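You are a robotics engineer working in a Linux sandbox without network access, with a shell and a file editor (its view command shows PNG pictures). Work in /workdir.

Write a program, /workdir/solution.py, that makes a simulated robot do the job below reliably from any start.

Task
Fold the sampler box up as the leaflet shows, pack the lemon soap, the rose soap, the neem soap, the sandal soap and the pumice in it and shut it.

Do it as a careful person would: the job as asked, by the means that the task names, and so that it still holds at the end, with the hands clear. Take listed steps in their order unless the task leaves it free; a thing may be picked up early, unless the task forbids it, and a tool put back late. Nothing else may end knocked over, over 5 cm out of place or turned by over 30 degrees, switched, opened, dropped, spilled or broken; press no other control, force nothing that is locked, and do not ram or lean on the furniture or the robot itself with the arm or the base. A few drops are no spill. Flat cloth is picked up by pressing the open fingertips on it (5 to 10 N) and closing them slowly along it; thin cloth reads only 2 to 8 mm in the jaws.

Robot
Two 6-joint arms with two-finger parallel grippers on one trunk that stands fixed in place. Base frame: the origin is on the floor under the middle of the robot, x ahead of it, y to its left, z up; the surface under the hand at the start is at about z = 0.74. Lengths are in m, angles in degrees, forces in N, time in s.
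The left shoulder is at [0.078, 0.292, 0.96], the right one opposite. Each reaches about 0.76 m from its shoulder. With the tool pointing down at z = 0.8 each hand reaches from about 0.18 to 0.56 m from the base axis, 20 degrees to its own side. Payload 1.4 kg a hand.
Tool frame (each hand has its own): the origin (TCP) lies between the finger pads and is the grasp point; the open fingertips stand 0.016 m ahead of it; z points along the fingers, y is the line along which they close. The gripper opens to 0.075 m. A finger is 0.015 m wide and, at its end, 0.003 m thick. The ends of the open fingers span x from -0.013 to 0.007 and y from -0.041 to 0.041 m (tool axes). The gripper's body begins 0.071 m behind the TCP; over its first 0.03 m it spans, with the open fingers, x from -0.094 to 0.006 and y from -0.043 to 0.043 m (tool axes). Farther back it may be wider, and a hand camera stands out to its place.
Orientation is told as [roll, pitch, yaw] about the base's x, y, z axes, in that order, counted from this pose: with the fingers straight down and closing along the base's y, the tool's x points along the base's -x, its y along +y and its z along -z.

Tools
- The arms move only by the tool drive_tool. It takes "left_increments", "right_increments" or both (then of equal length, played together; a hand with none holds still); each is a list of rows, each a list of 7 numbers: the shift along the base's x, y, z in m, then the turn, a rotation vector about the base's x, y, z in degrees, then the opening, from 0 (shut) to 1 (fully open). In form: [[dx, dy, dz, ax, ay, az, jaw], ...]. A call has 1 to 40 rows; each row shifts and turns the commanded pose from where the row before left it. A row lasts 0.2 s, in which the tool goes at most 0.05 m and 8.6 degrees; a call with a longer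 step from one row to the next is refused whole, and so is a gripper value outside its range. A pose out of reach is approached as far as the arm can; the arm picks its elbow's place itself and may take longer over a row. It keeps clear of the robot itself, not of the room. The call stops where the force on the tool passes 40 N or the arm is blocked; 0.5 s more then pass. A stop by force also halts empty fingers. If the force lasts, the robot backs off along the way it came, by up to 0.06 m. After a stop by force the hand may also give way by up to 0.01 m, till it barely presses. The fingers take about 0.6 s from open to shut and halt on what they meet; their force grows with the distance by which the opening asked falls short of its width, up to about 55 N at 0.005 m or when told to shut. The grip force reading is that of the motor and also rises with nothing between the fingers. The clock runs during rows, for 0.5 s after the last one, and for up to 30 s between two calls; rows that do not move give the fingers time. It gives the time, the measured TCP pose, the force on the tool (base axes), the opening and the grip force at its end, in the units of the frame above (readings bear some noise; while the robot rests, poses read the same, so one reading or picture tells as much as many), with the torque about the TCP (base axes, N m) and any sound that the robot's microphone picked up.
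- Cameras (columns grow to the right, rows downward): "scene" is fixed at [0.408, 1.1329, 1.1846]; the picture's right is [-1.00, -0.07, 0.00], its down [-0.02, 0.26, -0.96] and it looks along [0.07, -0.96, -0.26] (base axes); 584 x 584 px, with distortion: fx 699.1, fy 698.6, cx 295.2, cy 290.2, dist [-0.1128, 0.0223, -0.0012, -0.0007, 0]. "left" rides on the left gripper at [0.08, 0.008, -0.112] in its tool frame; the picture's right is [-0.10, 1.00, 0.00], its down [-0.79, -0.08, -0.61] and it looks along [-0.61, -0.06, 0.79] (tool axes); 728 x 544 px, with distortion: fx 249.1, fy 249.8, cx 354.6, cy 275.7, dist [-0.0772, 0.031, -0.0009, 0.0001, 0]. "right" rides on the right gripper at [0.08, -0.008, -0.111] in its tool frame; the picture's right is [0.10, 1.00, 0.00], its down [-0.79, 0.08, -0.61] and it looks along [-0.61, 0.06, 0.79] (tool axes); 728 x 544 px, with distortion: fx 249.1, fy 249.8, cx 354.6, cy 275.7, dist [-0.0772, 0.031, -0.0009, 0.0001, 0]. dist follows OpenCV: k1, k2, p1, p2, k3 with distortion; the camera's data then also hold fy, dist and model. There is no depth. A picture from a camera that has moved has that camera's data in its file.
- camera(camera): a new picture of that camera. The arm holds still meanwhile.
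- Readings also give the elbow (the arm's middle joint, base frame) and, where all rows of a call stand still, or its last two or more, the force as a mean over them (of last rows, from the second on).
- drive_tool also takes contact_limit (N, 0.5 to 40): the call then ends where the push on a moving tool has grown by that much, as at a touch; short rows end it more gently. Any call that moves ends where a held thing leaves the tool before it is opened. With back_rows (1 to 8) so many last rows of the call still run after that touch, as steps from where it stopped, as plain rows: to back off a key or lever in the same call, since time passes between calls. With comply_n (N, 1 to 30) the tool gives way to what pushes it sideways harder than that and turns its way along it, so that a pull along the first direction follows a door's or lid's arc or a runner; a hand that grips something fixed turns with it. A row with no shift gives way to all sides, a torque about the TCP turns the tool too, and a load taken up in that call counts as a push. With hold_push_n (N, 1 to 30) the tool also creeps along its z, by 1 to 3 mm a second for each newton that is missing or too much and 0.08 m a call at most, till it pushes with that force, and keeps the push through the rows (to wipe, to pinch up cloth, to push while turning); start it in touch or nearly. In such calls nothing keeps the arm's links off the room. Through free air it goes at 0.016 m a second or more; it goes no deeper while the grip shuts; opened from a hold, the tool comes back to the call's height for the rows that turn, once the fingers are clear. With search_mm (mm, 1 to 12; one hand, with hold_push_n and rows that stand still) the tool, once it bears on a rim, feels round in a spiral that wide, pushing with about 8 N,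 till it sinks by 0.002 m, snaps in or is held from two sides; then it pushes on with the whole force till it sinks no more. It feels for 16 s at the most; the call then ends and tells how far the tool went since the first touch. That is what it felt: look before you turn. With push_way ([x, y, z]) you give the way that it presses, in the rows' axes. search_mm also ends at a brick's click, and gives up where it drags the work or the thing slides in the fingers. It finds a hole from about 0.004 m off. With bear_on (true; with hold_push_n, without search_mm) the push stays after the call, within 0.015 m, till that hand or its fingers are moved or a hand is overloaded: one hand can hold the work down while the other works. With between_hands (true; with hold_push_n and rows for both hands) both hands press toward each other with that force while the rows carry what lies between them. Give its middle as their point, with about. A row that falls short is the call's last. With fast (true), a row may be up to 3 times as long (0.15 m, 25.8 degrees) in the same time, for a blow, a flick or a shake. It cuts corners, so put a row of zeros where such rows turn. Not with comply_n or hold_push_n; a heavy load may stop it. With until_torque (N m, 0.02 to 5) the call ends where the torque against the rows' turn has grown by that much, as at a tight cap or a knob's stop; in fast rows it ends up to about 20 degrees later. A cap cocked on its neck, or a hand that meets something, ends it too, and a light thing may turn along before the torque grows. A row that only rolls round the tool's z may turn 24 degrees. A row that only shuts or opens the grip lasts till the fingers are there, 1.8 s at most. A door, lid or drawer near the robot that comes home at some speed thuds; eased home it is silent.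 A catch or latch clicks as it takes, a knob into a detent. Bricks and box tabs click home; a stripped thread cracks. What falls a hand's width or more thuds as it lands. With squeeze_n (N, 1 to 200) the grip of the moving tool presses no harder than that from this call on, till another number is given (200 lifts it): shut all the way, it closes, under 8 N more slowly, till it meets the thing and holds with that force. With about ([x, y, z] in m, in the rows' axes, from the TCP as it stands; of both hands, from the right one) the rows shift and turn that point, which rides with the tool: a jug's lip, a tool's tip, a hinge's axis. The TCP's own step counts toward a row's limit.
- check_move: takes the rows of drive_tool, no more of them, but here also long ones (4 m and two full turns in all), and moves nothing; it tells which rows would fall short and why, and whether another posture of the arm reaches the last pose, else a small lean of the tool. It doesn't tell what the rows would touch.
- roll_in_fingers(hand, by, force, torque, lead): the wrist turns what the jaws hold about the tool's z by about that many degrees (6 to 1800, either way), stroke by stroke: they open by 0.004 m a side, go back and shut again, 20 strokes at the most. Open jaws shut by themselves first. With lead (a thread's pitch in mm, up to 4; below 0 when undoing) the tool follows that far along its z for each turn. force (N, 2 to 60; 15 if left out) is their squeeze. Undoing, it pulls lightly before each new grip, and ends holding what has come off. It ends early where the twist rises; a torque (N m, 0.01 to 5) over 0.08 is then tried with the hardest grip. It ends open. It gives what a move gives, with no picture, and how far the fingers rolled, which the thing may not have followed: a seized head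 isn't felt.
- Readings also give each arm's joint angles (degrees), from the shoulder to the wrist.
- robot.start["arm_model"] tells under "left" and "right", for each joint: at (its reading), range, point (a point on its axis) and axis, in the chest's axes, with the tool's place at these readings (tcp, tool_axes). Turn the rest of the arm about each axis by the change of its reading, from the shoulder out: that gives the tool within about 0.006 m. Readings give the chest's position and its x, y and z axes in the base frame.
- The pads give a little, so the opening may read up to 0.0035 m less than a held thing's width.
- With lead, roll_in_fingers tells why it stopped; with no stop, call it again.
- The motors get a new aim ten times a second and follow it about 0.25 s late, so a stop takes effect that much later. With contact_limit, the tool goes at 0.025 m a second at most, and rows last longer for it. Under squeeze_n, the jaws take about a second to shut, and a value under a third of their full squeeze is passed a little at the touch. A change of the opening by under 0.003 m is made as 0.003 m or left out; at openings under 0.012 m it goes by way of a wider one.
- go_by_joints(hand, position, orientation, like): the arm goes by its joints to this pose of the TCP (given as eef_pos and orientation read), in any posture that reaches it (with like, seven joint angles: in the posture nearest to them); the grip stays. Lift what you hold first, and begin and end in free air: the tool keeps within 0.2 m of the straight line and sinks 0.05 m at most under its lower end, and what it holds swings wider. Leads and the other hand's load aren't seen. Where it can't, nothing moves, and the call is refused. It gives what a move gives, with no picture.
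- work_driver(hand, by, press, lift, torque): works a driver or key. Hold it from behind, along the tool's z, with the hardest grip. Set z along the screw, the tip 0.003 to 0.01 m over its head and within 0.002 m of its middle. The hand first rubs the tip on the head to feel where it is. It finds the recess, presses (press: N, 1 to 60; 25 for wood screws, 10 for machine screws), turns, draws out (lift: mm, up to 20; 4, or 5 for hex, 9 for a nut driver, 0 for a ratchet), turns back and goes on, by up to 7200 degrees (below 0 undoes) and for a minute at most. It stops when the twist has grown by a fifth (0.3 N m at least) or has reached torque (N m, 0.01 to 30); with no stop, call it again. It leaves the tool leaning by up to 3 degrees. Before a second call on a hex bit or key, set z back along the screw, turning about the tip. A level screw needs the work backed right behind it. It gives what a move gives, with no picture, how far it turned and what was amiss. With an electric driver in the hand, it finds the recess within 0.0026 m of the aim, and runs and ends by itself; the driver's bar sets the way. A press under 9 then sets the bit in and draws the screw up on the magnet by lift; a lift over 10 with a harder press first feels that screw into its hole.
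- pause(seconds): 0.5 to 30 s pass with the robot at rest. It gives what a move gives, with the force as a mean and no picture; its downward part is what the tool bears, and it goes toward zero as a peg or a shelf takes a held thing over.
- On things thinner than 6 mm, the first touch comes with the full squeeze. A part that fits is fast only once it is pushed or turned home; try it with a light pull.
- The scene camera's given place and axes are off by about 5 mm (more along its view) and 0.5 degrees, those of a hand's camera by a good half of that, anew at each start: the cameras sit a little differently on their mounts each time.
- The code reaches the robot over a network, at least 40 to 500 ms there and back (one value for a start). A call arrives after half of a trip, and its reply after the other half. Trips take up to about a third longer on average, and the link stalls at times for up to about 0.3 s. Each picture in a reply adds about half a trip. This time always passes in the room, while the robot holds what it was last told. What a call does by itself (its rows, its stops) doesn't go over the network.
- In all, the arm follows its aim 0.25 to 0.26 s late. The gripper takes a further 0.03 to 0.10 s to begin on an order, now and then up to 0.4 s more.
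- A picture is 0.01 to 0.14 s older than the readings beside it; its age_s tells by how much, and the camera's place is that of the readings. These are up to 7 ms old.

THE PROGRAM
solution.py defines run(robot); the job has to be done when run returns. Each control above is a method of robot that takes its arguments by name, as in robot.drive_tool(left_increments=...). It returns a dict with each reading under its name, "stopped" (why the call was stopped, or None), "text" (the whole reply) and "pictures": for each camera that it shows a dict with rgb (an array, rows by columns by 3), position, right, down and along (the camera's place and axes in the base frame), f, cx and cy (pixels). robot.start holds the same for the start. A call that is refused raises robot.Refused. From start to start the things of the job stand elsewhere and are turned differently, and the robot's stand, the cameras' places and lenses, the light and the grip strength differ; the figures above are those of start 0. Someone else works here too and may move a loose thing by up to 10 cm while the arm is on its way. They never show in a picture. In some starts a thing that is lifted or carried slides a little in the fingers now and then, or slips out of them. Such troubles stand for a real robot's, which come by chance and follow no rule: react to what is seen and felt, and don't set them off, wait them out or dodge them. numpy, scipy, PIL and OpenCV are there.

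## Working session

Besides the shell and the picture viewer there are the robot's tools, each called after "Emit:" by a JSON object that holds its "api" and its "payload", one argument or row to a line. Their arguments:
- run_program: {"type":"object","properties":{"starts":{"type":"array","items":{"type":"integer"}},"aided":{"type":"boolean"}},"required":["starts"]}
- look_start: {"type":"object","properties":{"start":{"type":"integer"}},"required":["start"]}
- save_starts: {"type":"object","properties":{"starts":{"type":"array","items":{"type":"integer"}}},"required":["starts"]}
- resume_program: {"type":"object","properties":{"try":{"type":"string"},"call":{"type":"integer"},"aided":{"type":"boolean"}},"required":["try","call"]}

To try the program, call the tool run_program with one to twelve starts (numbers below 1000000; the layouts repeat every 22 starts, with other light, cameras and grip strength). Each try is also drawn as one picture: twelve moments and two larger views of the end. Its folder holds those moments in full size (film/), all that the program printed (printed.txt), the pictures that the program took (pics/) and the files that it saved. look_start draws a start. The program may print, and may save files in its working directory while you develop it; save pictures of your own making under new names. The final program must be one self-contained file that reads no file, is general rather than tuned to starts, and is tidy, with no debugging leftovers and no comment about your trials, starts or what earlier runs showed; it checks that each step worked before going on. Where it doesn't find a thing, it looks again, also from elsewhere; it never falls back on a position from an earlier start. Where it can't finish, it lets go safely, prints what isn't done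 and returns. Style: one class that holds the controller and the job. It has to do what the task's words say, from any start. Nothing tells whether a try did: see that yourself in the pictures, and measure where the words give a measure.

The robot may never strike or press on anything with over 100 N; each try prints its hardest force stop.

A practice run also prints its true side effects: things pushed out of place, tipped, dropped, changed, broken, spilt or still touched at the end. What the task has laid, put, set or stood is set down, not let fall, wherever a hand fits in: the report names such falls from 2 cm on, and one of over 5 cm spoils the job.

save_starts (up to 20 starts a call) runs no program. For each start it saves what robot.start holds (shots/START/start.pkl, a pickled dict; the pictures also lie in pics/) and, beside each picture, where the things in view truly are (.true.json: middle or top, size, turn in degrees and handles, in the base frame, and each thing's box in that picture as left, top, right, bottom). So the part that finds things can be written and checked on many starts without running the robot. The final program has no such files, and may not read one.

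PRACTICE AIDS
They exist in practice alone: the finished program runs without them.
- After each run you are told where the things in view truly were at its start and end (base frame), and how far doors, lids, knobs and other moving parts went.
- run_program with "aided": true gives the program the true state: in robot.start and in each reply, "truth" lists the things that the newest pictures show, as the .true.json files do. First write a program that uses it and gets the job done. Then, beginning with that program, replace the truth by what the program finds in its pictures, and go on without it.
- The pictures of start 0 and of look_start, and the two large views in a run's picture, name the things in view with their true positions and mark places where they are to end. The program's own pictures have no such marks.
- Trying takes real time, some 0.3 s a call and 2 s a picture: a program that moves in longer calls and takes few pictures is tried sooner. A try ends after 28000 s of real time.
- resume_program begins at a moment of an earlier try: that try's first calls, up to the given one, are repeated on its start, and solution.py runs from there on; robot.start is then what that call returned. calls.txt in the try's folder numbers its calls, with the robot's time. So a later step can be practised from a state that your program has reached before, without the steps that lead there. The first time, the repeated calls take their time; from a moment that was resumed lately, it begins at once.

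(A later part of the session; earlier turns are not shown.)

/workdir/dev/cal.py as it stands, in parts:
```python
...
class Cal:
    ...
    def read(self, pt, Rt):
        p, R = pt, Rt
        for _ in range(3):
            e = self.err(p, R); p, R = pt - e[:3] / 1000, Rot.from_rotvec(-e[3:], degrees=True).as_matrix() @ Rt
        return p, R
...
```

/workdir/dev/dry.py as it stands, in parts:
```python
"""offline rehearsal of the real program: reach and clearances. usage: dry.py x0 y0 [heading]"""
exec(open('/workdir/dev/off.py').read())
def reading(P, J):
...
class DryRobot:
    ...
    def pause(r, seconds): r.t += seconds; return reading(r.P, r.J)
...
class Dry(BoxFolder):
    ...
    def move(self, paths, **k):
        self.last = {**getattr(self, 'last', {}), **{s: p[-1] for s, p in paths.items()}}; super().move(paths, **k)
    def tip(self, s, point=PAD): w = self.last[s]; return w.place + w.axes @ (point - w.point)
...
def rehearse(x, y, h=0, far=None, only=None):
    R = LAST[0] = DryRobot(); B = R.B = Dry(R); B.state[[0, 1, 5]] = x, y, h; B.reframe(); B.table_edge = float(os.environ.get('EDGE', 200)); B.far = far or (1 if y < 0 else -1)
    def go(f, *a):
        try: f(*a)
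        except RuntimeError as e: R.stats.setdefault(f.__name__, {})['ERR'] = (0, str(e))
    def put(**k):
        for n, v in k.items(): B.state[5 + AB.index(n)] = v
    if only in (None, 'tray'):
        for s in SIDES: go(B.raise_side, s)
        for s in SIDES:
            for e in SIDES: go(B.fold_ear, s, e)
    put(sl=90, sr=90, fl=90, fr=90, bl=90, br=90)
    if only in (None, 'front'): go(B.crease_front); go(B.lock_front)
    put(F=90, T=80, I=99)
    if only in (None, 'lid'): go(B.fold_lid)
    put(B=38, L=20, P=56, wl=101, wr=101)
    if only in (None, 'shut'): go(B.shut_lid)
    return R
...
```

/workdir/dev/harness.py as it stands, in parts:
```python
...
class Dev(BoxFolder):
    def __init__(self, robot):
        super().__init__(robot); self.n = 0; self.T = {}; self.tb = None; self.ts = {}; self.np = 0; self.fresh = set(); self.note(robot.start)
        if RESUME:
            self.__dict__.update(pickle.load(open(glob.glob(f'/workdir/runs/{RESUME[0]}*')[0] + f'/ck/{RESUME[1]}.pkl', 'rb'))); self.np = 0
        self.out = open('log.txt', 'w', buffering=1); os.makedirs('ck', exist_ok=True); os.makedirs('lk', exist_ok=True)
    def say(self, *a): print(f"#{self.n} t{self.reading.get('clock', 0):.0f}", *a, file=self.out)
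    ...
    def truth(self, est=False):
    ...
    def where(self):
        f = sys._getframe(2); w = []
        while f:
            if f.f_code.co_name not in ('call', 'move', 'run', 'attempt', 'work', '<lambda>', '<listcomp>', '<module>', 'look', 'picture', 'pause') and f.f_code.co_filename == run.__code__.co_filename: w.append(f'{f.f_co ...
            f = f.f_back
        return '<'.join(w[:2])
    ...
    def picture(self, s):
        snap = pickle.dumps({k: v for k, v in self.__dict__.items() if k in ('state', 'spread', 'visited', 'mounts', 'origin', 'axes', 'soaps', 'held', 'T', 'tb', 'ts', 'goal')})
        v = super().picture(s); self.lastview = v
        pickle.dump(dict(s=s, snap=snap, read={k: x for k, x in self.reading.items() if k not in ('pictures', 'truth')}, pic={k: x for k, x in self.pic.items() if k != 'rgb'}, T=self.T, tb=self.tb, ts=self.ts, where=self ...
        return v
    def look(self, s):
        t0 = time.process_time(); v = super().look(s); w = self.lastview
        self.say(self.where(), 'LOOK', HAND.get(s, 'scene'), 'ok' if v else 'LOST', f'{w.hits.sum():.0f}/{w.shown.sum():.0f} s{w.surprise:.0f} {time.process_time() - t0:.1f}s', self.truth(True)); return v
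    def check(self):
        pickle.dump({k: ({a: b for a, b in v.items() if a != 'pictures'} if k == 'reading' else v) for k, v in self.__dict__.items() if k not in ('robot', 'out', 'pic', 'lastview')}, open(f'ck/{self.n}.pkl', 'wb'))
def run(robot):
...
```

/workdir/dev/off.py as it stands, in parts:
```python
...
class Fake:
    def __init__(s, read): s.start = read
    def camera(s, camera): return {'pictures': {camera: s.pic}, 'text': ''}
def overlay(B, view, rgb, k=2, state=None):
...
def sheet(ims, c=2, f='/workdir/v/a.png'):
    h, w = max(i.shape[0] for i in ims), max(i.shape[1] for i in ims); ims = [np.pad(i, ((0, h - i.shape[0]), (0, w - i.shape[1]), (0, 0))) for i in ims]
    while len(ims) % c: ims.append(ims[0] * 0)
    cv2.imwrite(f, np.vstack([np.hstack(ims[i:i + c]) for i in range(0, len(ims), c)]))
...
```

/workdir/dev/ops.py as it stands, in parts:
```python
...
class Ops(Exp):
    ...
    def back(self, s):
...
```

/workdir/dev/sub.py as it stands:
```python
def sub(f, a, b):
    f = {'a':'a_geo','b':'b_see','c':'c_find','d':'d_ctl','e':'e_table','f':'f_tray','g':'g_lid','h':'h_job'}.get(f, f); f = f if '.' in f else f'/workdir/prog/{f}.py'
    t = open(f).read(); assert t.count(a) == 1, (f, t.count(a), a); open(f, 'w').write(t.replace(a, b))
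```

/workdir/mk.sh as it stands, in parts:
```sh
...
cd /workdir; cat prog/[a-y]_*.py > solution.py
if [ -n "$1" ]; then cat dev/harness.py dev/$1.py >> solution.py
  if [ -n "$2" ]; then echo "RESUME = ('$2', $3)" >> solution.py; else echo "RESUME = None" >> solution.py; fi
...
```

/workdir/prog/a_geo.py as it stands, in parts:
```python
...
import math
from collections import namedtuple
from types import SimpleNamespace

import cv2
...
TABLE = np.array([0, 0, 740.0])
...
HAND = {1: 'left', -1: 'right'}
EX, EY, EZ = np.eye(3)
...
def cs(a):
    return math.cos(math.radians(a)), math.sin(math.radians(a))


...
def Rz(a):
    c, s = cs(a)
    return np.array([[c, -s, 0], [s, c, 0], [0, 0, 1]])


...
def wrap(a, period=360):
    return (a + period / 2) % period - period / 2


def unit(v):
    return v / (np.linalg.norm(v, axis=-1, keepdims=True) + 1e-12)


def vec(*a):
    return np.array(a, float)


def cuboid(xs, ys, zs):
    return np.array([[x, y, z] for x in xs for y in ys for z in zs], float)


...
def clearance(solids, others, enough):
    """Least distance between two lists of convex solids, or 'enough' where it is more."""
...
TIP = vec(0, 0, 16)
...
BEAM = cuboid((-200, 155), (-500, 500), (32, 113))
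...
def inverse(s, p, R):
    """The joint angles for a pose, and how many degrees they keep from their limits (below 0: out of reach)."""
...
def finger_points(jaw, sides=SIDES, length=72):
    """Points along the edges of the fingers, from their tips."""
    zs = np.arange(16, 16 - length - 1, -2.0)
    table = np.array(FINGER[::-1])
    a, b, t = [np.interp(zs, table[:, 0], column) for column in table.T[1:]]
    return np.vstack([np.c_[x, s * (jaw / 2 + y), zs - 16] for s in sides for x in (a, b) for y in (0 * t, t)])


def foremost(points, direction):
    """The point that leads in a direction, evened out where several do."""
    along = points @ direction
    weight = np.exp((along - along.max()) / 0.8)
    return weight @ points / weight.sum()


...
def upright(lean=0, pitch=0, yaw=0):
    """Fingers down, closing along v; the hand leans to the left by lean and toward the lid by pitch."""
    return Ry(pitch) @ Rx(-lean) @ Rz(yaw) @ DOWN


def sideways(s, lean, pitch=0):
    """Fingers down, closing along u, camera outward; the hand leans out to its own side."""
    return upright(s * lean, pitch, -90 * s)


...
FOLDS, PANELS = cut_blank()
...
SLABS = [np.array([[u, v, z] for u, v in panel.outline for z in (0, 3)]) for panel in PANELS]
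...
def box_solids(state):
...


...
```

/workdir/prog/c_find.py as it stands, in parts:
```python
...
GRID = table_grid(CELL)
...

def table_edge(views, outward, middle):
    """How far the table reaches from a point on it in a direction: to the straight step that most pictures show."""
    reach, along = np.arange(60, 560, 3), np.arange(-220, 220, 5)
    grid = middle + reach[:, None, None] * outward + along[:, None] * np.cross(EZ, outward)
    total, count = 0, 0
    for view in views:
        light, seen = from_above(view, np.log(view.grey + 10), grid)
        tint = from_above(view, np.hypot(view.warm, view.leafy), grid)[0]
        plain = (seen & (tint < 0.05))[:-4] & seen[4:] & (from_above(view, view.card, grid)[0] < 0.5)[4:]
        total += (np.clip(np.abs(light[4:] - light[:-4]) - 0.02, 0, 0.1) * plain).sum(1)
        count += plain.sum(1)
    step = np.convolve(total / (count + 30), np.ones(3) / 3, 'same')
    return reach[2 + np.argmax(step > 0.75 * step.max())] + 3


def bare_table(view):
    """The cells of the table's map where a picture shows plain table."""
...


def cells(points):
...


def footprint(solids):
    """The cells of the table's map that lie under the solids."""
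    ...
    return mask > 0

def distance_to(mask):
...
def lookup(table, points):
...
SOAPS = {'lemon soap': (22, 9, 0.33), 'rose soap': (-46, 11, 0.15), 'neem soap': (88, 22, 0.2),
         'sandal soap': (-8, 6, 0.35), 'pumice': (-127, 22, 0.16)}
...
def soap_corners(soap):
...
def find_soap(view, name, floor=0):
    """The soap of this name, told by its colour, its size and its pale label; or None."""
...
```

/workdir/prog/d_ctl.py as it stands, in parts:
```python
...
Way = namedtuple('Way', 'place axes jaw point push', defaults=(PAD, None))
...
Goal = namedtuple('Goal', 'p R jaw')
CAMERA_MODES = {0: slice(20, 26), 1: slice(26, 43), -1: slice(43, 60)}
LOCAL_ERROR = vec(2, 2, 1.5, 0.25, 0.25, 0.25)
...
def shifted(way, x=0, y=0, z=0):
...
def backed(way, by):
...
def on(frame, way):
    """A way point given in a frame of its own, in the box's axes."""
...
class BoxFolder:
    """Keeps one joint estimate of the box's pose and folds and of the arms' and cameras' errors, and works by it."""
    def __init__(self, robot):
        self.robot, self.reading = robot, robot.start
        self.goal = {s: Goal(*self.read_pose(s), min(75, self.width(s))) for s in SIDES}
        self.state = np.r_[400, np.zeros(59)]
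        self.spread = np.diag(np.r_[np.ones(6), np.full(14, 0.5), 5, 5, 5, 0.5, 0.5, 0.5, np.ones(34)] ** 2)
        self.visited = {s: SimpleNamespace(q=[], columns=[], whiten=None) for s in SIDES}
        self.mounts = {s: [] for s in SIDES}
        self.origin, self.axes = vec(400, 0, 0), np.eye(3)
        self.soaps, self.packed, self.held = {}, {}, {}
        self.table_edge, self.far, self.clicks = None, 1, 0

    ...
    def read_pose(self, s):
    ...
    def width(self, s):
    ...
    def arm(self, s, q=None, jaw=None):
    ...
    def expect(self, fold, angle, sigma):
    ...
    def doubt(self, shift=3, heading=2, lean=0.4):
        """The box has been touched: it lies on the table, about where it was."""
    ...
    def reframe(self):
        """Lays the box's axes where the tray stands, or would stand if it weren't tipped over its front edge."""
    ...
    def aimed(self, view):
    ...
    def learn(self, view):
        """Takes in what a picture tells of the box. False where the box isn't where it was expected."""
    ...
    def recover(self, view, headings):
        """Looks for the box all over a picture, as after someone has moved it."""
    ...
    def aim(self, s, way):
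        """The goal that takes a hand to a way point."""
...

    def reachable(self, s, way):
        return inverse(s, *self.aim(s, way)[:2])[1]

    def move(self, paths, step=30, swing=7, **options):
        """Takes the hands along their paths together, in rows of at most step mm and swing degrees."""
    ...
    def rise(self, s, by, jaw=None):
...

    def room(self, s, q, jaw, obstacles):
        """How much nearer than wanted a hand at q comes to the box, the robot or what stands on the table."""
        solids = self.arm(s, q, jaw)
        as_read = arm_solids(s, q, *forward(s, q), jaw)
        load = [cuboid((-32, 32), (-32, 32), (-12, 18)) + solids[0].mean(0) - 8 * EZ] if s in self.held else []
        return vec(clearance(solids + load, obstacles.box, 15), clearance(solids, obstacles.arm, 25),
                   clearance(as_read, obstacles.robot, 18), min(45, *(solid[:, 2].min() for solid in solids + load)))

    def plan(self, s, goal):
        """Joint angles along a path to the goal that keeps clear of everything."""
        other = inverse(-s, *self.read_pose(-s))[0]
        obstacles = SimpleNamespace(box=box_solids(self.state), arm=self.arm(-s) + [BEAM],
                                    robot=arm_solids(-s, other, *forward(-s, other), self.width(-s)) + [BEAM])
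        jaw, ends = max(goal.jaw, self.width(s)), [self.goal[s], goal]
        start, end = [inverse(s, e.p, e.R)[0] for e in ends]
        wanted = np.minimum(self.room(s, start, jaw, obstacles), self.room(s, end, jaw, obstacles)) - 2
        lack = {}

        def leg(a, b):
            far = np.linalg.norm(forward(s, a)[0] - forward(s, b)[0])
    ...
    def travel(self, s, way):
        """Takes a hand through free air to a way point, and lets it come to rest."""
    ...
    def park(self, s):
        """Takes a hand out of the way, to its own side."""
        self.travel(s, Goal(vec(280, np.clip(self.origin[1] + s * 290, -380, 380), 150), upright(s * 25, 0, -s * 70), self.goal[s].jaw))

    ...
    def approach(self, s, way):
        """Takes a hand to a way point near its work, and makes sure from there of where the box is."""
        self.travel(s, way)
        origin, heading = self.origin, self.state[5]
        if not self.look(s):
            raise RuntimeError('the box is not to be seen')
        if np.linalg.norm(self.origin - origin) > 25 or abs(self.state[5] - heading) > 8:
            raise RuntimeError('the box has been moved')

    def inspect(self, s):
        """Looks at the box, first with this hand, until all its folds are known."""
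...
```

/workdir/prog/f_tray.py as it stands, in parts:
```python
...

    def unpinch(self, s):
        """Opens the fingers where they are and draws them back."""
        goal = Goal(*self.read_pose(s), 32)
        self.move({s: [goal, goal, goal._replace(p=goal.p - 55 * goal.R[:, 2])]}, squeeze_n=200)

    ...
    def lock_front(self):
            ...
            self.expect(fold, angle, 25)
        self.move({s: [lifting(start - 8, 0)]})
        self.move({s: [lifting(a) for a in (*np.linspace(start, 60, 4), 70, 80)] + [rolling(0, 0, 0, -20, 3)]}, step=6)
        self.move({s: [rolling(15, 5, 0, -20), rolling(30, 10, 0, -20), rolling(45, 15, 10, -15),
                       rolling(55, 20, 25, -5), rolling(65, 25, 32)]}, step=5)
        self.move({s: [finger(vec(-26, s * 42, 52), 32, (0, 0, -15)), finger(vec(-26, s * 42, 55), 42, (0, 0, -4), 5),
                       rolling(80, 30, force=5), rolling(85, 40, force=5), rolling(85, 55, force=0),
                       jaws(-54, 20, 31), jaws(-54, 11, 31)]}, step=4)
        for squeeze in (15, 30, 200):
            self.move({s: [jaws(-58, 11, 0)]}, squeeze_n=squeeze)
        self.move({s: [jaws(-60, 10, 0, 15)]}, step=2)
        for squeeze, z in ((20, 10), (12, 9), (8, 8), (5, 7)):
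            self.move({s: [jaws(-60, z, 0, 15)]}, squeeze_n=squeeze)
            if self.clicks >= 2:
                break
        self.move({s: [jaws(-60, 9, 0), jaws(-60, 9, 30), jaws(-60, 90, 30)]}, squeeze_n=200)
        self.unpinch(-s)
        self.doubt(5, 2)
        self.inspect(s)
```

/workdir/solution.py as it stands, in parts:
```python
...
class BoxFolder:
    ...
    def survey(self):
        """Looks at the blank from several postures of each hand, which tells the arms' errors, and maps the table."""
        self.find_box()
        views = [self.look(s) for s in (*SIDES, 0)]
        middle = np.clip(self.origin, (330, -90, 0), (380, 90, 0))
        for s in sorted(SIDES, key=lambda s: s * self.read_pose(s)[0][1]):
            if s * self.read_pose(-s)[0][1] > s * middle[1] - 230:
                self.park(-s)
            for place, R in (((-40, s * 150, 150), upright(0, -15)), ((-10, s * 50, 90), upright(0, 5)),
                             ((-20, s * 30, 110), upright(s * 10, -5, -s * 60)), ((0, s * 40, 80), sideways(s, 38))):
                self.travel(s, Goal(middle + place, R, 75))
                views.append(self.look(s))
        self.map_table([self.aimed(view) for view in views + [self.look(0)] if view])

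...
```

View /workdir/v/a.png

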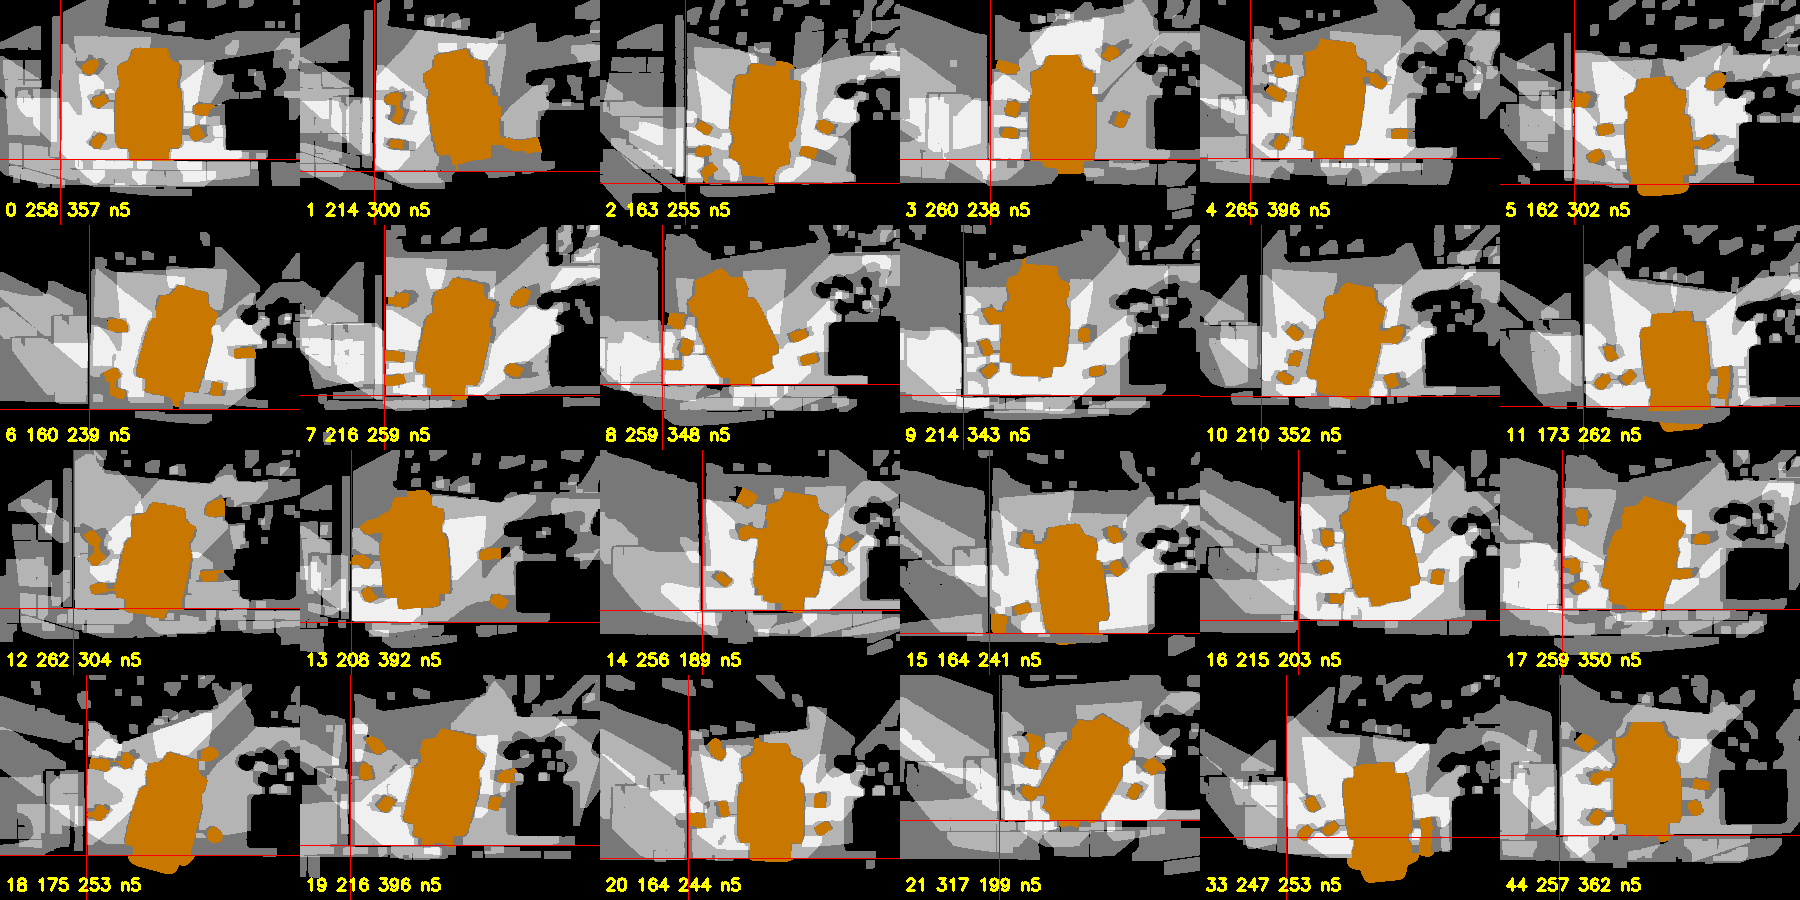

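```bash
cd /workdir && python3 - <<'E'
exec(open('dev/sub.py').read())
sub('c',"np.arange(60, 560, 3)","np.arange(6, 400, 3)")
sub('c',"def table_edge(views, outward, middle):","def table_reach(views, middle, outward):")
sub('d',"""        self.table_edge, self.far, self.clicks = None, 1, 0""","""        self.near_edge = self.left_edge = self.clutter = self.work_y = None
        self.far, self.clicks = 1, 0""")
sub('f',"self.table_edge","self.near_edge")
sub('dev/dry.py',"B.table_edge","B.near_edge")
sub('d',"""        obstacles = SimpleNamespace(box=box_solids(self.state), arm""","""        obstacles = SimpleNamespace(box=self.things(), arm""")
sub('d',"""    def room(self, s, q, jaw, obstacles):""","""    def things(self, but=None):
        \"\"\"The box's panels and the soaps that lie on the table.\"\"\"
        lying = self.soaps.keys() - self.packed.keys() - {but, *self.held.values()}
        return box_solids(self.state) + [soap_corners(self.soaps[name]) for name in lying]

    def room(self, s, q, jaw, obstacles):""")
sub('d',"""        self.travel(s, Goal(vec(280, np.clip(self.origin[1] + s * 290, -380, 380), 150), upright(s * 25, 0, -s * 70), self.goal[s].jaw))""",
"""        place = vec(280, np.clip(self.origin[1] + s * 290, -380, 380), 150)
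        if np.linalg.norm(self.goal[s].p - place) > 40:
            self.travel(s, Goal(place, upright(s * 25, 0, -s * 70), 75))""")
sub('d',"""    def reachable(self, s, way):
        return inverse(s, *self.aim(s, way)[:2])[1]

""","")
sub('d',"""CAMERA_MODES = ""","""# How a hand takes a soap: by its ends or by its sides, and how well it can.
Grip = namedtuple('Grip', 'ease s name by_ends yaw pitch')
# The soaps' places in the box, and whether the hand holds them by their ends there.
SLOTS = [(25, 43, False), (25, -43, False), (25, 0, False), (-27, 31, True), (-27, -31, True)]
BLANK = np.vstack(SLABS)
CAMERA_MODES = """)
E
cat > prog/e_table.py <<'E'
    # ------------------------------------------------------------ the table

    def find_box(self):
        """Finds the box with the scene camera, else with a hand's camera."""
        if not any(self.recover(self.picture(s), np.arange(-180, 180, 6)) for s in (0, *SIDES)):
            raise RuntimeError('the box is not to be seen')
        self.reframe()

    def survey(self):
        """Looks at the blank from several postures of each hand, which tells the arms' errors, and maps the table."""
        self.find_box()
        views = [self.look(s) for s in (*SIDES, 0)]
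        middle = np.clip(self.origin, (340, -90, 0), (370, 90, 0))
        for s in sorted(SIDES, key=lambda s: s * self.read_pose(s)[0][1]):
            self.park(-s)
            for place, R in (((-20, s * 170, 210), upright(0, 5)), ((20, s * 110, 170), upright(0, -25)),
                             ((-10, s * 40, 80), upright(0, 5)), ((-20, s * 30, 130), upright(s * 5, -5, -s * 70)),
                             ((0, s * 40, 80), sideways(s, 38))):
                self.travel(s, Goal(middle + place, R, 75))
                views.append(self.look(s))
        self.map_table([self.aimed(view) for view in views + [self.look(0)] if view])

    def map_table(self, views):
        """Finds the soaps, the table's near and left edges, and how far each spot is from other things."""
        for name in SOAPS:
            found = [soap for soap in (find_soap(view, name) for view in views) if soap]
            votes = [sum(b.match - 0.6 for b in found if np.linalg.norm(a.place - b.place) < 25) for a in found]
            agreed = [soap for soap, vote in zip(found, votes) if vote > 0.8 * max(votes)]
            if agreed:
                self.soaps[name] = max(agreed, key=lambda soap: soap.whole + soap.match - 0.1 * soap.blur)
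        places = np.array([self.origin] + [soap.place for soap in self.soaps.values()])
        near, left = places[:, 0].min(), places[:, 1].max()
        self.near_edge = near - table_reach(views, vec(near, self.origin[1], 0), -EX)
        self.left_edge = left + table_reach(views, vec(self.near_edge + 240, left, 0), EY)
        bare = np.any([bare_table(view) for view in views], 0) | (distance_to(footprint(self.things())) < 19)
        self.clutter = distance_to(~bare & (self.on_table() > 20))
        self.work_y = min(np.arange(-95, 96, 10.0), key=self.trouble_at)
        self.far = 1 if self.work_y < 0 else -1

    def on_table(self):
        """How far each spot of the map lies inside the table's edges."""
        return np.minimum(GRID[..., 0] - self.near_edge, self.left_edge - GRID[..., 1])

    def stage_x(self, stage, y):
        """How far out the box stands for a stage: clear of the robot, on the table, short of what stands behind it."""
        wanted, least, overhang = {'walls': (358, 350, 107), 'front': (398, 378, 102), 'lid': (378, 368, 76)}[stage]
        while wanted > least and lookup(self.clutter, vec(wanted, y, 0) + BLANK[BLANK[:, 0] > 200]).min() < 10:
            wanted -= 2
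        return max(wanted, min(self.near_edge + overhang, 385 if stage == 'walls' else 440))

    def slide_poses(self, x, y, count):
        """The box's origin and axes on its way to a place, lid away from the robot."""
        start, end = self.origin + 52 * self.axes[:, 0], vec(x + 52, y, 0)
        turns = [(t, Rz(wrap(self.state[5]) * (1 - t))) for t in np.linspace(0, 1, count)]
        return [(start + t * (end - start) - 52 * R[:, 0], R) for t, R in turns]

    def off_work_area(self, y):
        """How far each spot of the map is from where the blank and the fingers will pass."""
        first, last = self.stage_x('walls', y), self.stage_x('front', y)
        solids = [origin + BLANK @ R.T for origin, R in self.slide_poses(first, y, 25)] + [vec(last, y, 0) + BLANK]
        return distance_to(footprint(solids + [cuboid((first - 140, last + 120), (y - 150, y + 150), (0,))]))

    def in_the_way(self, y):
        area = self.off_work_area(y)
        return [name for name, soap in self.soaps.items() if lookup(area, soap_corners(soap)).min() < 10]

    def trouble_at(self, y):
        """How awkward it would be to fold the box at this y."""
        x, far_out = self.stage_x('walls', y), self.stage_x('front', y)
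        flank = np.array([vec(x + u, y + s * 150, 0) for u in range(-110, 240, 10) for s in SIDES])
        cramped = max(0, y + 150 - self.left_edge) + max(0, 15 - lookup(self.clutter, flank).min())
        stretched = max(0, abs(y) - 70 + 1.5 * (x - 358)) + 0.3 * max(0, 35 - abs(y))
        return 10 * cramped + 4 * max(0, 398 - far_out) + stretched + 25 * len(self.in_the_way(y))

    def slide_box(self, stage):
        """Drags the box under two fingertips to its place for a stage."""
        x, y = self.stage_x(stage, self.work_y), self.work_y
        for _ in range(7):
            heading, shift = wrap(self.state[5]), vec(x, y, 0) - self.origin
            if abs(heading) < 3.5 and abs(shift[0]) < 6 and abs(shift[1]) < 12:
                return
            s, spot = -self.far, vec(np.clip((345 - self.origin[0]) * cs(heading)[0], -35, 45), 0, 3)
            share = min(1, 65 / max(abs(heading), 1))
            axes = Rz(heading * (share / 2 - 1)) @ upright()
            self.park(-s)
            self.approach(s, Way(spot + 70 * EZ, axes, 60))
            poses = self.slide_poses(x, y, 21)[:round(20 * share) + 1]
            path = [on((self.axes.T @ (origin - self.origin), self.axes.T @ R), Way(spot, axes, 60))
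                    for origin, R in poses[::2] + poses[-1:]]
            pulls = [4.5 * unit(b.place - a.place) - 12 * EZ for a, b in zip(path[:-2], path[1:])]
            self.move({s: [shifted(path[0], z=12), path[0]._replace(push=-12 * EZ)]}, step=20)
            self.move({s: [way._replace(push=pull) for way, pull in zip(path[1:], pulls)]
                       + [path[-1]._replace(push=-12 * EZ), path[-1]]}, step=14)
            self.rise(s, 70, 75)
            self.state[:2], self.state[5] = poses[-1][0][:2], heading * (1 - round(20 * share) / 20)
            self.doubt(8, 4)
            self.reframe()
            if not (self.look(s) or self.look(0)):
                self.find_box()
        raise RuntimeError('the box does not slide to its place')

    # ------------------------------------------------------------ the soaps

    def seek(self, name):
        """Looks for a soap with the scene camera, then with each hand from above."""
        for s, x, y in ((0, 0, 0), (1, 340, 190), (-1, 340, -230), (1, 400, 60), (-1, 400, -100), (0, 0, 0)):
            if s:
                self.park(-s)
                self.travel(s, Goal(vec(x, y, 220), upright(0, 5 if x < 380 else -25), 75))
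            if self.spot(s, name):
                return
        raise RuntimeError(f'the {name} is not to be seen')

    def spot(self, s, name):
        """Notes where a new picture shows a soap, and whether that is in the box."""
        view = self.picture(s)
        if self.learn(view):
            self.reframe()
        soap = find_soap(self.aimed(view), name)
        if soap:
            self.soaps[name] = soap
            u, v, _ = self.axes.T @ (soap.place - self.origin)
            self.packed.pop(name, None)
            if self.angle('inner') > 80 and abs(u) < 48 and abs(v) < 66:
                free = set(SLOTS) - set(self.packed.values())
                self.packed[name] = min(free, key=lambda slot: math.dist(slot[:2], (u, v)))
        return soap

    def at_soap(self, grip, place, yaw, slack=16):
        """The hand round a soap that lies at a place of the table."""
        size = self.soaps[grip.name].size
        place = vec(*place[:2], place[2] + size[2] / 2 - 7)
        return Way(self.axes.T @ (place - self.origin), self.axes.T @ Rz(yaw) @ upright(0, -grip.pitch),
                   size[0 if grip.by_ends else 1] + slack, vec(-4, 0, 9))

    def ease(self, s, way, obstacles):
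        """How easily a hand gets to a way point, by its reach and by what it has to keep clear of. Below 0: not."""
        q, margin = inverse(s, *self.aim(s, way)[:2])
        if margin < 4:
            return margin - 24
        solids = self.arm(s, q, way.jaw)
        points = np.vstack(solids)
        aside = lookup(self.clutter, points[points[:, 2] < 48]).min(initial=12)
        return min(margin - 4, clearance(solids, obstacles, 12) - 2, clearance(solids, [BEAM], 30) - 20,
                   np.vstack(solids[10:])[:, 2].min() - 22, 0.7 * aside + 1)

    def grips(self, name):
        """The ways to take a soap where it lies."""
        soap, obstacles = self.soaps[name], self.things(but=name)
        grips = [Grip(0, s, name, bool(k % 2), soap.yaw + 90 * k, pitch)
                 for s in SIDES for k in range(4) for pitch in (5, 14, 22, 32, 40)]
        return [grip._replace(ease=min(self.ease(grip.s, shifted(self.at_soap(grip, soap.place, grip.yaw), z=z), obstacles)
                                       for z in (0, 40))) for grip in grips]

    def pick(self, grip):
        """Looks at the soap from close by, takes it and lifts it a little."""
        s, name, soap = grip.s, grip.name, self.soaps[grip.name]
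        self.park(-s)
        self.travel(s, backed(self.at_soap(grip, soap.place, grip.yaw), 60)._replace(jaw=75))
        seen = self.spot(s, name)
        if not seen:
            del self.soaps[name]
        if not seen or np.linalg.norm(seen.place - soap.place) > 20 or abs(wrap(seen.yaw - soap.yaw, 180)) > 20:
            raise RuntimeError(f'the {name} has been moved')
        way = self.at_soap(grip, seen.place, grip.yaw + wrap(seen.yaw - soap.yaw, 180))
        self.move({s: [backed(way, 26), backed(way, 22)]})
        self.move({s: [way]}, step=10)
        self.move({s: [way._replace(jaw=0)]}, squeeze_n=18)
        if abs(self.width(s) - (way.jaw - 17.5)) > 5:
            raise RuntimeError(f'the fingers missed the {name}')
        self.held[s] = name
        self.rise(s, 32)

    def check_hold(self, s):
        if self.width(s) < 12:
            name = self.held.pop(s)
            del self.soaps[name]
            raise RuntimeError(f'the {name} has slipped out')

    def put(self, grip, way, height):
        """Carries the soap to a way point, sets it down and looks whether it lies there."""
        s, shut = grip.s, way._replace(jaw=0)
        self.check_hold(s)
        self.travel(s, shifted(shut, z=height))
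        self.check_hold(s)
        self.move({s: [shifted(shut, z=10)]}, step=20)
        self.move({s: [shifted(shut, z=-1)]}, step=5)
        del self.held[s]
        self.move({s: [way, way, backed(way, 25), backed(way, 75), backed(way, 80)._replace(jaw=75)]}, squeeze_n=200)
        if not self.spot(s, grip.name):
            del self.soaps[grip.name]

    def free_spot(self, name, s, area):
        """The nearest spot for a soap that is well within a hand's reach and clear of an area and of everything else."""
        others = distance_to(footprint(self.things(but=name)))
        room = np.min([self.clutter - 45, self.on_table() - 38, others - 50, area - 40, GRID[..., 0] - 255], 0)
        reach = np.linalg.norm(GRID[..., :2] - (60, s * 300), axis=2)
        cost = np.linalg.norm(GRID - self.soaps[name].place, axis=2) + 4 * np.maximum(0, reach - 420)
        cost += 40 * np.maximum(0, -room) - 2 * np.minimum(room, 12) + 4 * np.maximum(0, 220 - reach)
        return GRID[np.unravel_index(cost.argmin(), cost.shape)]

    def shift_soap(self, name, area):
        """Lays a soap out of an area, where it is easy to take."""
        soap = self.soaps[name]
        grip = max(self.grips(name), key=lambda grip: grip.ease - 0.05 * grip.pitch + 0.01 * grip.s * soap.place[1])
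        if grip.ease < -1:
            return self.pull_in(name)
        spot, obstacles = self.free_spot(name, grip.s, area) + (0, 0, soap.place[2]), self.things(but=name)
        yaw = max((0, -30 * grip.s, -90 * grip.s, 30 * grip.s),
                  key=lambda yaw: min(5, self.ease(grip.s, self.at_soap(grip, spot, yaw), obstacles)))
        self.pick(grip)
        self.put(grip, self.at_soap(grip, spot, yaw), 32)

    def pull_in(self, name):
        """Draws a soap nearer under a fingertip."""
        def way(s, pitch, roll, pulled=0, up=0, push=None):
            out = unit((self.soaps[name].place - vec(60, s * 300, 0)) * (1, 1, 0))
            R = Rz(math.degrees(math.atan2(out[1], out[0]))) @ upright(0, -pitch, roll)
            place = self.soaps[name].place * (1, 1, 2) - (5 + pulled) * out + up * EZ
            push = push and self.axes.T @ (-push[0] * out - push[1] * EZ)
            return Way(self.axes.T @ (place - self.origin), self.axes.T @ R, 0, foremost(finger_points(0, length=0), -R[2]) + TIP, push)

        obstacles = self.things(but=name)
        postures = [(s, pitch, roll) for pitch in (20, 30, 40, 48, 55) for s in SIDES for roll in (0, 60, -60, 90, -90)]
        posture = max(postures, key=lambda posture: min(4, self.ease(posture[0], way(*posture), obstacles)))
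        s = posture[0]
        self.park(-s)
        self.travel(s, way(*posture, 60, 50)._replace(jaw=75))
        if not self.spot(s, name):
            del self.soaps[name]
            return
        self.move({s: [way(*posture, 30, 30), way(*posture, 0, 14)]})
        self.move({s: [way(*posture, push=(0, 7)), way(*posture, 10, push=(3, 7)), way(*posture, 85, push=(3, 7)),
                       way(*posture, 85)]}, step=10)
        self.move({s: [way(*posture, 125, 55)._replace(jaw=75)]})
        if not self.spot(s, name):
            del self.soaps[name]

    def find_soaps(self):
        for name in SOAPS:
            if name not in self.soaps:
                self.seek(name)

    def clear_way(self):
        """Lays aside the soaps that lie where the box is to be folded."""
        self.find_soaps()
        for name in self.in_the_way(self.work_y)[:1]:
            self.shift_soap(name, self.off_work_area(self.work_y))

    def pack_next(self):
        """Packs the soap that is easiest to pack, or else lays one where it will be easy."""
        def in_slot(grip, slot):
            place = self.origin + self.axes @ vec(*slot[:2], 3 + self.soaps[grip.name].place[2])
            return self.at_soap(grip, place, self.state[5], 4)

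        self.find_soaps()
        loose = [name for name in SOAPS if name not in self.packed]
        grips = [grip for name in loose for grip in self.grips(name) if grip.ease > 0]
        free, box = [slot for slot in SLOTS if slot not in self.packed.values()], box_solids(self.state)
        choices = [(min(grip.ease, 3 + 2 * self.ease(grip.s, in_slot(grip, slot), box)), grip, slot)
                   for grip in grips for slot in free if slot[2] == grip.by_ends]
        ease, grip, slot = max(choices, default=(-1, None, None))
        if ease > 0:
            self.pick(grip)
            self.put(grip, in_slot(grip, slot), 62)
        elif loose:
            self.shift_soap(max(grips).name if grips else loose[0], distance_to(footprint(box)) - 25)

E
cat > prog/h_job.py <<'E'

    def press_lid(self):
        """Presses the lid's front edge down with two fingertips."""
        s, way = -self.far, Way(vec(-35, 0, 49), upright(), 60)
        self.park(-s)
        self.approach(s, shifted(way, z=90))
        self.expect('lid', 92, 6)
        self.move({s: [shifted(way, z=30), shifted(way, z=10), way._replace(push=-3 * EZ)]}, step=6)
        self.pause(3)
        self.move({s: [shifted(way, z=12)]}, step=3)
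        self.rise(s, 80)
        self.inspect(s)

    # ------------------------------------------------------------ the job

    def let_go(self):
        """Sets down what the hands hold, opens them and draws them back."""
        for s in SIDES:
            goal = Goal(*self.read_pose(s), 0)
            self.goal[s] = goal._replace(jaw=self.goal[s].jaw)
            with suppress(RuntimeError, self.robot.Refused):
                if self.held.get(s) and self.width(s) > 12:
                    self.move({s: [goal._replace(p=goal.p + (8 - self.tip(s)[2]) * EZ)]}, contact_limit=8)
            self.soaps.pop(self.held.pop(s, None), None)
            with suppress(RuntimeError, self.robot.Refused):
                if self.tip(s)[2] < 200 and np.abs(self.tip(s)[:2]).max() < 200 or self.tip(s)[2] < 60:
                    self.unpinch(s, max(self.width(s) + 12, 25 * (self.width(s) > 1.2)))
        self.doubt(6, 3, 1)

    def achieve(self, what, done, act, tries=4):
        """Acts until a step is seen to be done."""
        self.doing = what
        for _ in range(tries):
            if done():
                return
            try:
                act()
            except (RuntimeError, self.robot.Refused) as trouble:
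                print(f'Trouble while trying to {what}: {trouble}')
                self.let_go()
                with suppress(RuntimeError, self.robot.Refused):
                    self.inspect(-self.far)
        if not done():
            raise RuntimeError(f'could not {what}')

    def at(self, stage, act, *arguments):
        """The action, done with the box at its place for a stage."""
        def placed():
            self.slide_box(stage)
            act(*arguments)

        return placed

    def steps(self):
        """The job: for each step what it is, how to tell that it is done, and how to do it."""
        yield 'find the box', lambda: self.work_y is not None, self.survey
        yield 'make room', lambda: len(self.soaps) == len(SOAPS) and not self.in_the_way(self.work_y), self.clear_way, 12
        for s in SIDES:
            yield f'fold the {HAND[s]} side up', lambda: self.angle('side', s) > 83, self.at('walls', self.raise_side, s)
        for s in SIDES:
            for end in SIDES:
                yield (f'fold a {HAND[s]} ear in', lambda: self.angle('ear', s, end) > 78,
                       self.at('walls', self.fold_ear, s, end))
        yield 'crease the front wall', lambda: self.angle('front') > 11, self.at('front', self.crease_front)
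        yield 'lock the front wall', lambda: self.locked, self.at('front', self.lock_front)
        yield 'fold the lid', lambda: all(map(self.wing_in, SIDES)) and self.angle('flap') > 40, self.at('lid', self.fold_lid)
        yield 'pack the soaps and the pumice', lambda: len(self.packed) == len(SOAPS), self.pack_next, 20
        yield 'shut the lid', lambda: self.angle('lid') > 78, self.shut_lid
        yield 'press the lid home', lambda: self.angle('lid') > 88, self.press_lid

    def work(self):
        try:
            for step in self.steps():
                self.achieve(*step)
        except RuntimeError as trouble:
            print(f'Not done: I {trouble}, nor what comes after that.')
        for s in SIDES:
            with suppress(RuntimeError, self.robot.Refused):
                self.park(s)


def run(robot):
    BoxFolder(robot).work()
E
python3 - <<'E'
exec(open('dev/sub.py').read())
sub('a',"from collections import namedtuple\n","from collections import namedtuple\nfrom contextlib import suppress\n")
sub('h',"        self.doing = what\n","")
sub('d',"self.far, self.clicks = 1, 0","self.far, self.clicks, self.locked = 1, 0, False")
sub('f',"def unpinch(self, s):","def unpinch(self, s, jaw=32):")
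sub('f',"Goal(*self.read_pose(s), 32)","Goal(*self.read_pose(s), jaw)")
sub('f',"        for squeeze in (15, 30, 200):","        self.clicks = 0\n        for squeeze in (15, 30, 200):")
sub('f',"""        self.doubt(5, 2)
        self.inspect(s)""","""        self.doubt(5, 2)
        self.locked = self.clicks >= 2
        if self.locked:
            for fold, angle in zip(FOLDS, (0, 90, 81, 99, None, None, None, 90, 90, 90, None, 90, 90, 90, None)):
                if angle:
                    self.expect(fold, angle, 1.5)
        self.inspect(s)""")
sub('dev/harness.py',"    def check(self):","""    def achieve(self, what, done, act, tries=4):
        self.k = getattr(self, 'k', 0); self.j = getattr(self, 'j', 0) + 1
        if self.j <= self.k: return
        if what.startswith(getattr(experiment, 'stop', '@')): raise Stop
        def logged():
            self.check(); self.say('=====', what, self.truth(True))
            try: act()
            except Exception as e: self.say('TROUBLE', repr(e)); self.troubles = getattr(self, 'troubles', 0) + 1; raise
        super().achieve(what, done, logged, min(tries, getattr(experiment, 'tries', 99)) if tries == 4 else tries); self.k = self.j
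    def spot(self, s, name):
        o = super().spot(s, name); t = self.ts.get(name); w = self.lastview
        self.say(self.where(), 'SPOT', name, f'box {w.hits.sum():.0f}/{w.shown.sum():.0f}', o and f'm{o.match:.2f} {o.place[:2].round()} {o.yaw:.0f} h{o.size[2]:.0f}', t and f"true {np.round(np.array(t['centre']) * 1000 - TABLE)} {wrap(t['yaw'], 180):.0f}", self.packed.get(name, ''), self.truth(True)); return o
    def map_table(self, views):
        super().map_table(views); self.say('MAP', f'near {self.near_edge:.0f} left {self.left_edge:.0f} y {self.work_y}', [self.stage_x(k, self.work_y) for k in ('walls', 'front', 'lid')], self.in_the_way(self.work_y), len(self.soaps))
    def check(self):""")
sub('dev/harness.py',"self.np = 0\n        self.out","self.np = self.j = 0\n        self.out")
sub('dev/harness.py',"if k not in ('robot', 'out', 'pic', 'lastview')","if k not in ('robot', 'out', 'pic', 'lastview', 'j')")
sub('dev/harness.py',"'run', 'attempt', 'work',","'run', 'achieve', 'logged', 'placed', 'experiment', 'travel', 'rise', 'work',")
E
cat > /tmp/m3.py <<'E'
exec(open('/workdir/dev/off.py').read())
ims=[]
for k in map(int,sys.argv[1:]):
    st=pickle.load(open(f'/workdir/shots/{k}/start.pkl','rb')); F=Fake({**st,'text':''}); F.camera=lambda camera:{'pictures':st['pictures'],'text':''}; B=BoxFolder(F); B.find_box()
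    V=[B.look(s) for s in (1,-1,0)]; t0=time.time(); B.map_table([B.aimed(v) for v in V if v]); y=B.work_y; area=B.off_work_area(y); W=B.in_the_way(y); txt=''
    im=np.dstack([(B.clutter>0)*(B.on_table()>0)*120+40]*3).astype(np.uint8); im[area==0]+=np.uint8([0,50,50]); im[footprint([B.origin+BLANK@B.axes.T])]//=np.uint8([3,2,1])
    for n in B.soaps: im[footprint([soap_corners(B.soaps[n])])]=(255,0,0) if n not in W else (0,0,255)
    for n in W:
        soap=B.soaps[n]; g=max(B.grips(n), key=lambda grip: grip.ease - 0.05 * grip.pitch + 0.01 * grip.s * soap.place[1]); sp=B.free_spot(n,g.s,area); txt+=f' {n[:3]} e{g.ease:.0f} s{g.s} p{g.pitch}'
        cv2.line(im,tuple(cells(soap.place)[::-1].tolist()),tuple(cells(sp)[::-1].tolist()),(0,255,0),1); soap.place=sp+(0,0,9); soap.yaw=90*g.by_ends; im[footprint([soap_corners(soap)])]=(0,255,0)
    print(k,f'near {B.near_edge:.0f} left {B.left_edge:.0f} y {y}',[round(B.stage_x(s,y)) for s in('walls','front','lid')],f'cost {B.trouble_at(y):.0f}',txt,'| left over',B.in_the_way(y),'| hard',[n[:3] for n in B.soaps if max(B.grips(n)).ease<0],f'{time.time()-t0:.0f}s')
    im=np.ascontiguousarray(im[::-1,::-1]); cv2.putText(im,str(k),(5,215),0,0.55,(0,255,255),2); ims.append(im)
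sheet(ims,6)
E
python3 /tmp/m3.py $(seq 0 21) 33
```

```text
0 near 260 left 358 y -15.0 [367, 398, 378] cost 6  san e9 s-1 p5 | left over [] | hard [] 1s
1 near 214 left 299 y -25.0 [358, 398, 378] cost 3  | left over [] | hard [] 1s
2 near 164 left 255 y 55.0 [358, 398, 378] cost 50  lem e9 s1 p5 nee e4 s1 p22 pum e9 s1 p5 | left over ['neem soap', 'pumice'] | hard [] 1s
3 near 260 left 237 y -55.0 [367, 398, 378] cost 0  | left over [] | hard ['san'] 1s
4 near 263 left 396 y 55.0 [370, 398, 376] cost 3  | left over [] | hard [] 1s
5 near 163 left 303 y -35.0 [358, 380, 378] cost 72  | left over [] | hard [] 1s
6 near 160 left 238 y -75.0 [358, 398, 378] cost 5  | left over [] | hard [] 1s
7 near 216 left 259 y -55.0 [358, 398, 378] cost 0  | left over [] | hard [] 1s
8 near 258 left 348 y 35.0 [365, 398, 378] cost 0  | left over [] | hard [] 1s
9 near 215 left 344 y 35.0 [358, 398, 378] cost 0  san e9 s-1 p5 | left over [] | hard [] 1s
10 near 211 left 351 y 25.0 [358, 398, 378] cost 3  | left over [] | hard [] 1s
11 near 172 left 262 y 75.0 [358, 398, 378] cost 55  lem e9 s1 p5 nee e9 s1 p5 pum e9 s1 p5 | left over ['lemon soap', 'neem soap'] | hard [] 1s
12 near 262 left 306 y -45.0 [369, 398, 378] cost 0  | left over [] | hard [] 1s
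13 near 209 left 394 y 35.0 [358, 398, 378] cost 0  | left over [] | hard [] 1s
14 near 256 left 189 y -95.0 [363, 398, 378] cost 32  nee e9 s1 p32 | left over [] | hard ['lem'] 1s
15 near 163 left 239 y -95.0 [358, 398, 378] cost 25  san e9 s-1 p5 | left over [] | hard [] 1s
16 near 217 left 205 y -95.0 [358, 398, 378] cost 25  lem e9 s1 p14 pum e9 s1 p5 | left over [] | hard [] 1s
17 near 260 left 351 y 45.0 [367, 398, 378] cost 0  | left over [] | hard [] 1s
18 near 175 left 254 y -75.0 [358, 398, 378] cost 11  | left over [] | hard [] 1s
19 near 215 left 395 y 35.0 [358, 398, 378] cost 0  | left over [] | hard [] 1s
20 near 165 left 243 y -85.0 [352, 378, 368] cost 86  | left over [] | hard [] 1s
21 near 316 left 197 y -25.0 [385, 418, 392] cost 3  lem e9 s1 p5 nee e9 s1 p14 pum e5 s1 p32 | left over [] | hard [] 1s
33 near 204 left 253 y 75.0 [358, 380, 378] cost 102  lem e9 s1 p5 nee e9 s-1 p22 pum e9 s1 p5 | left over ['pumice'] | hard ['san'] 1s
```

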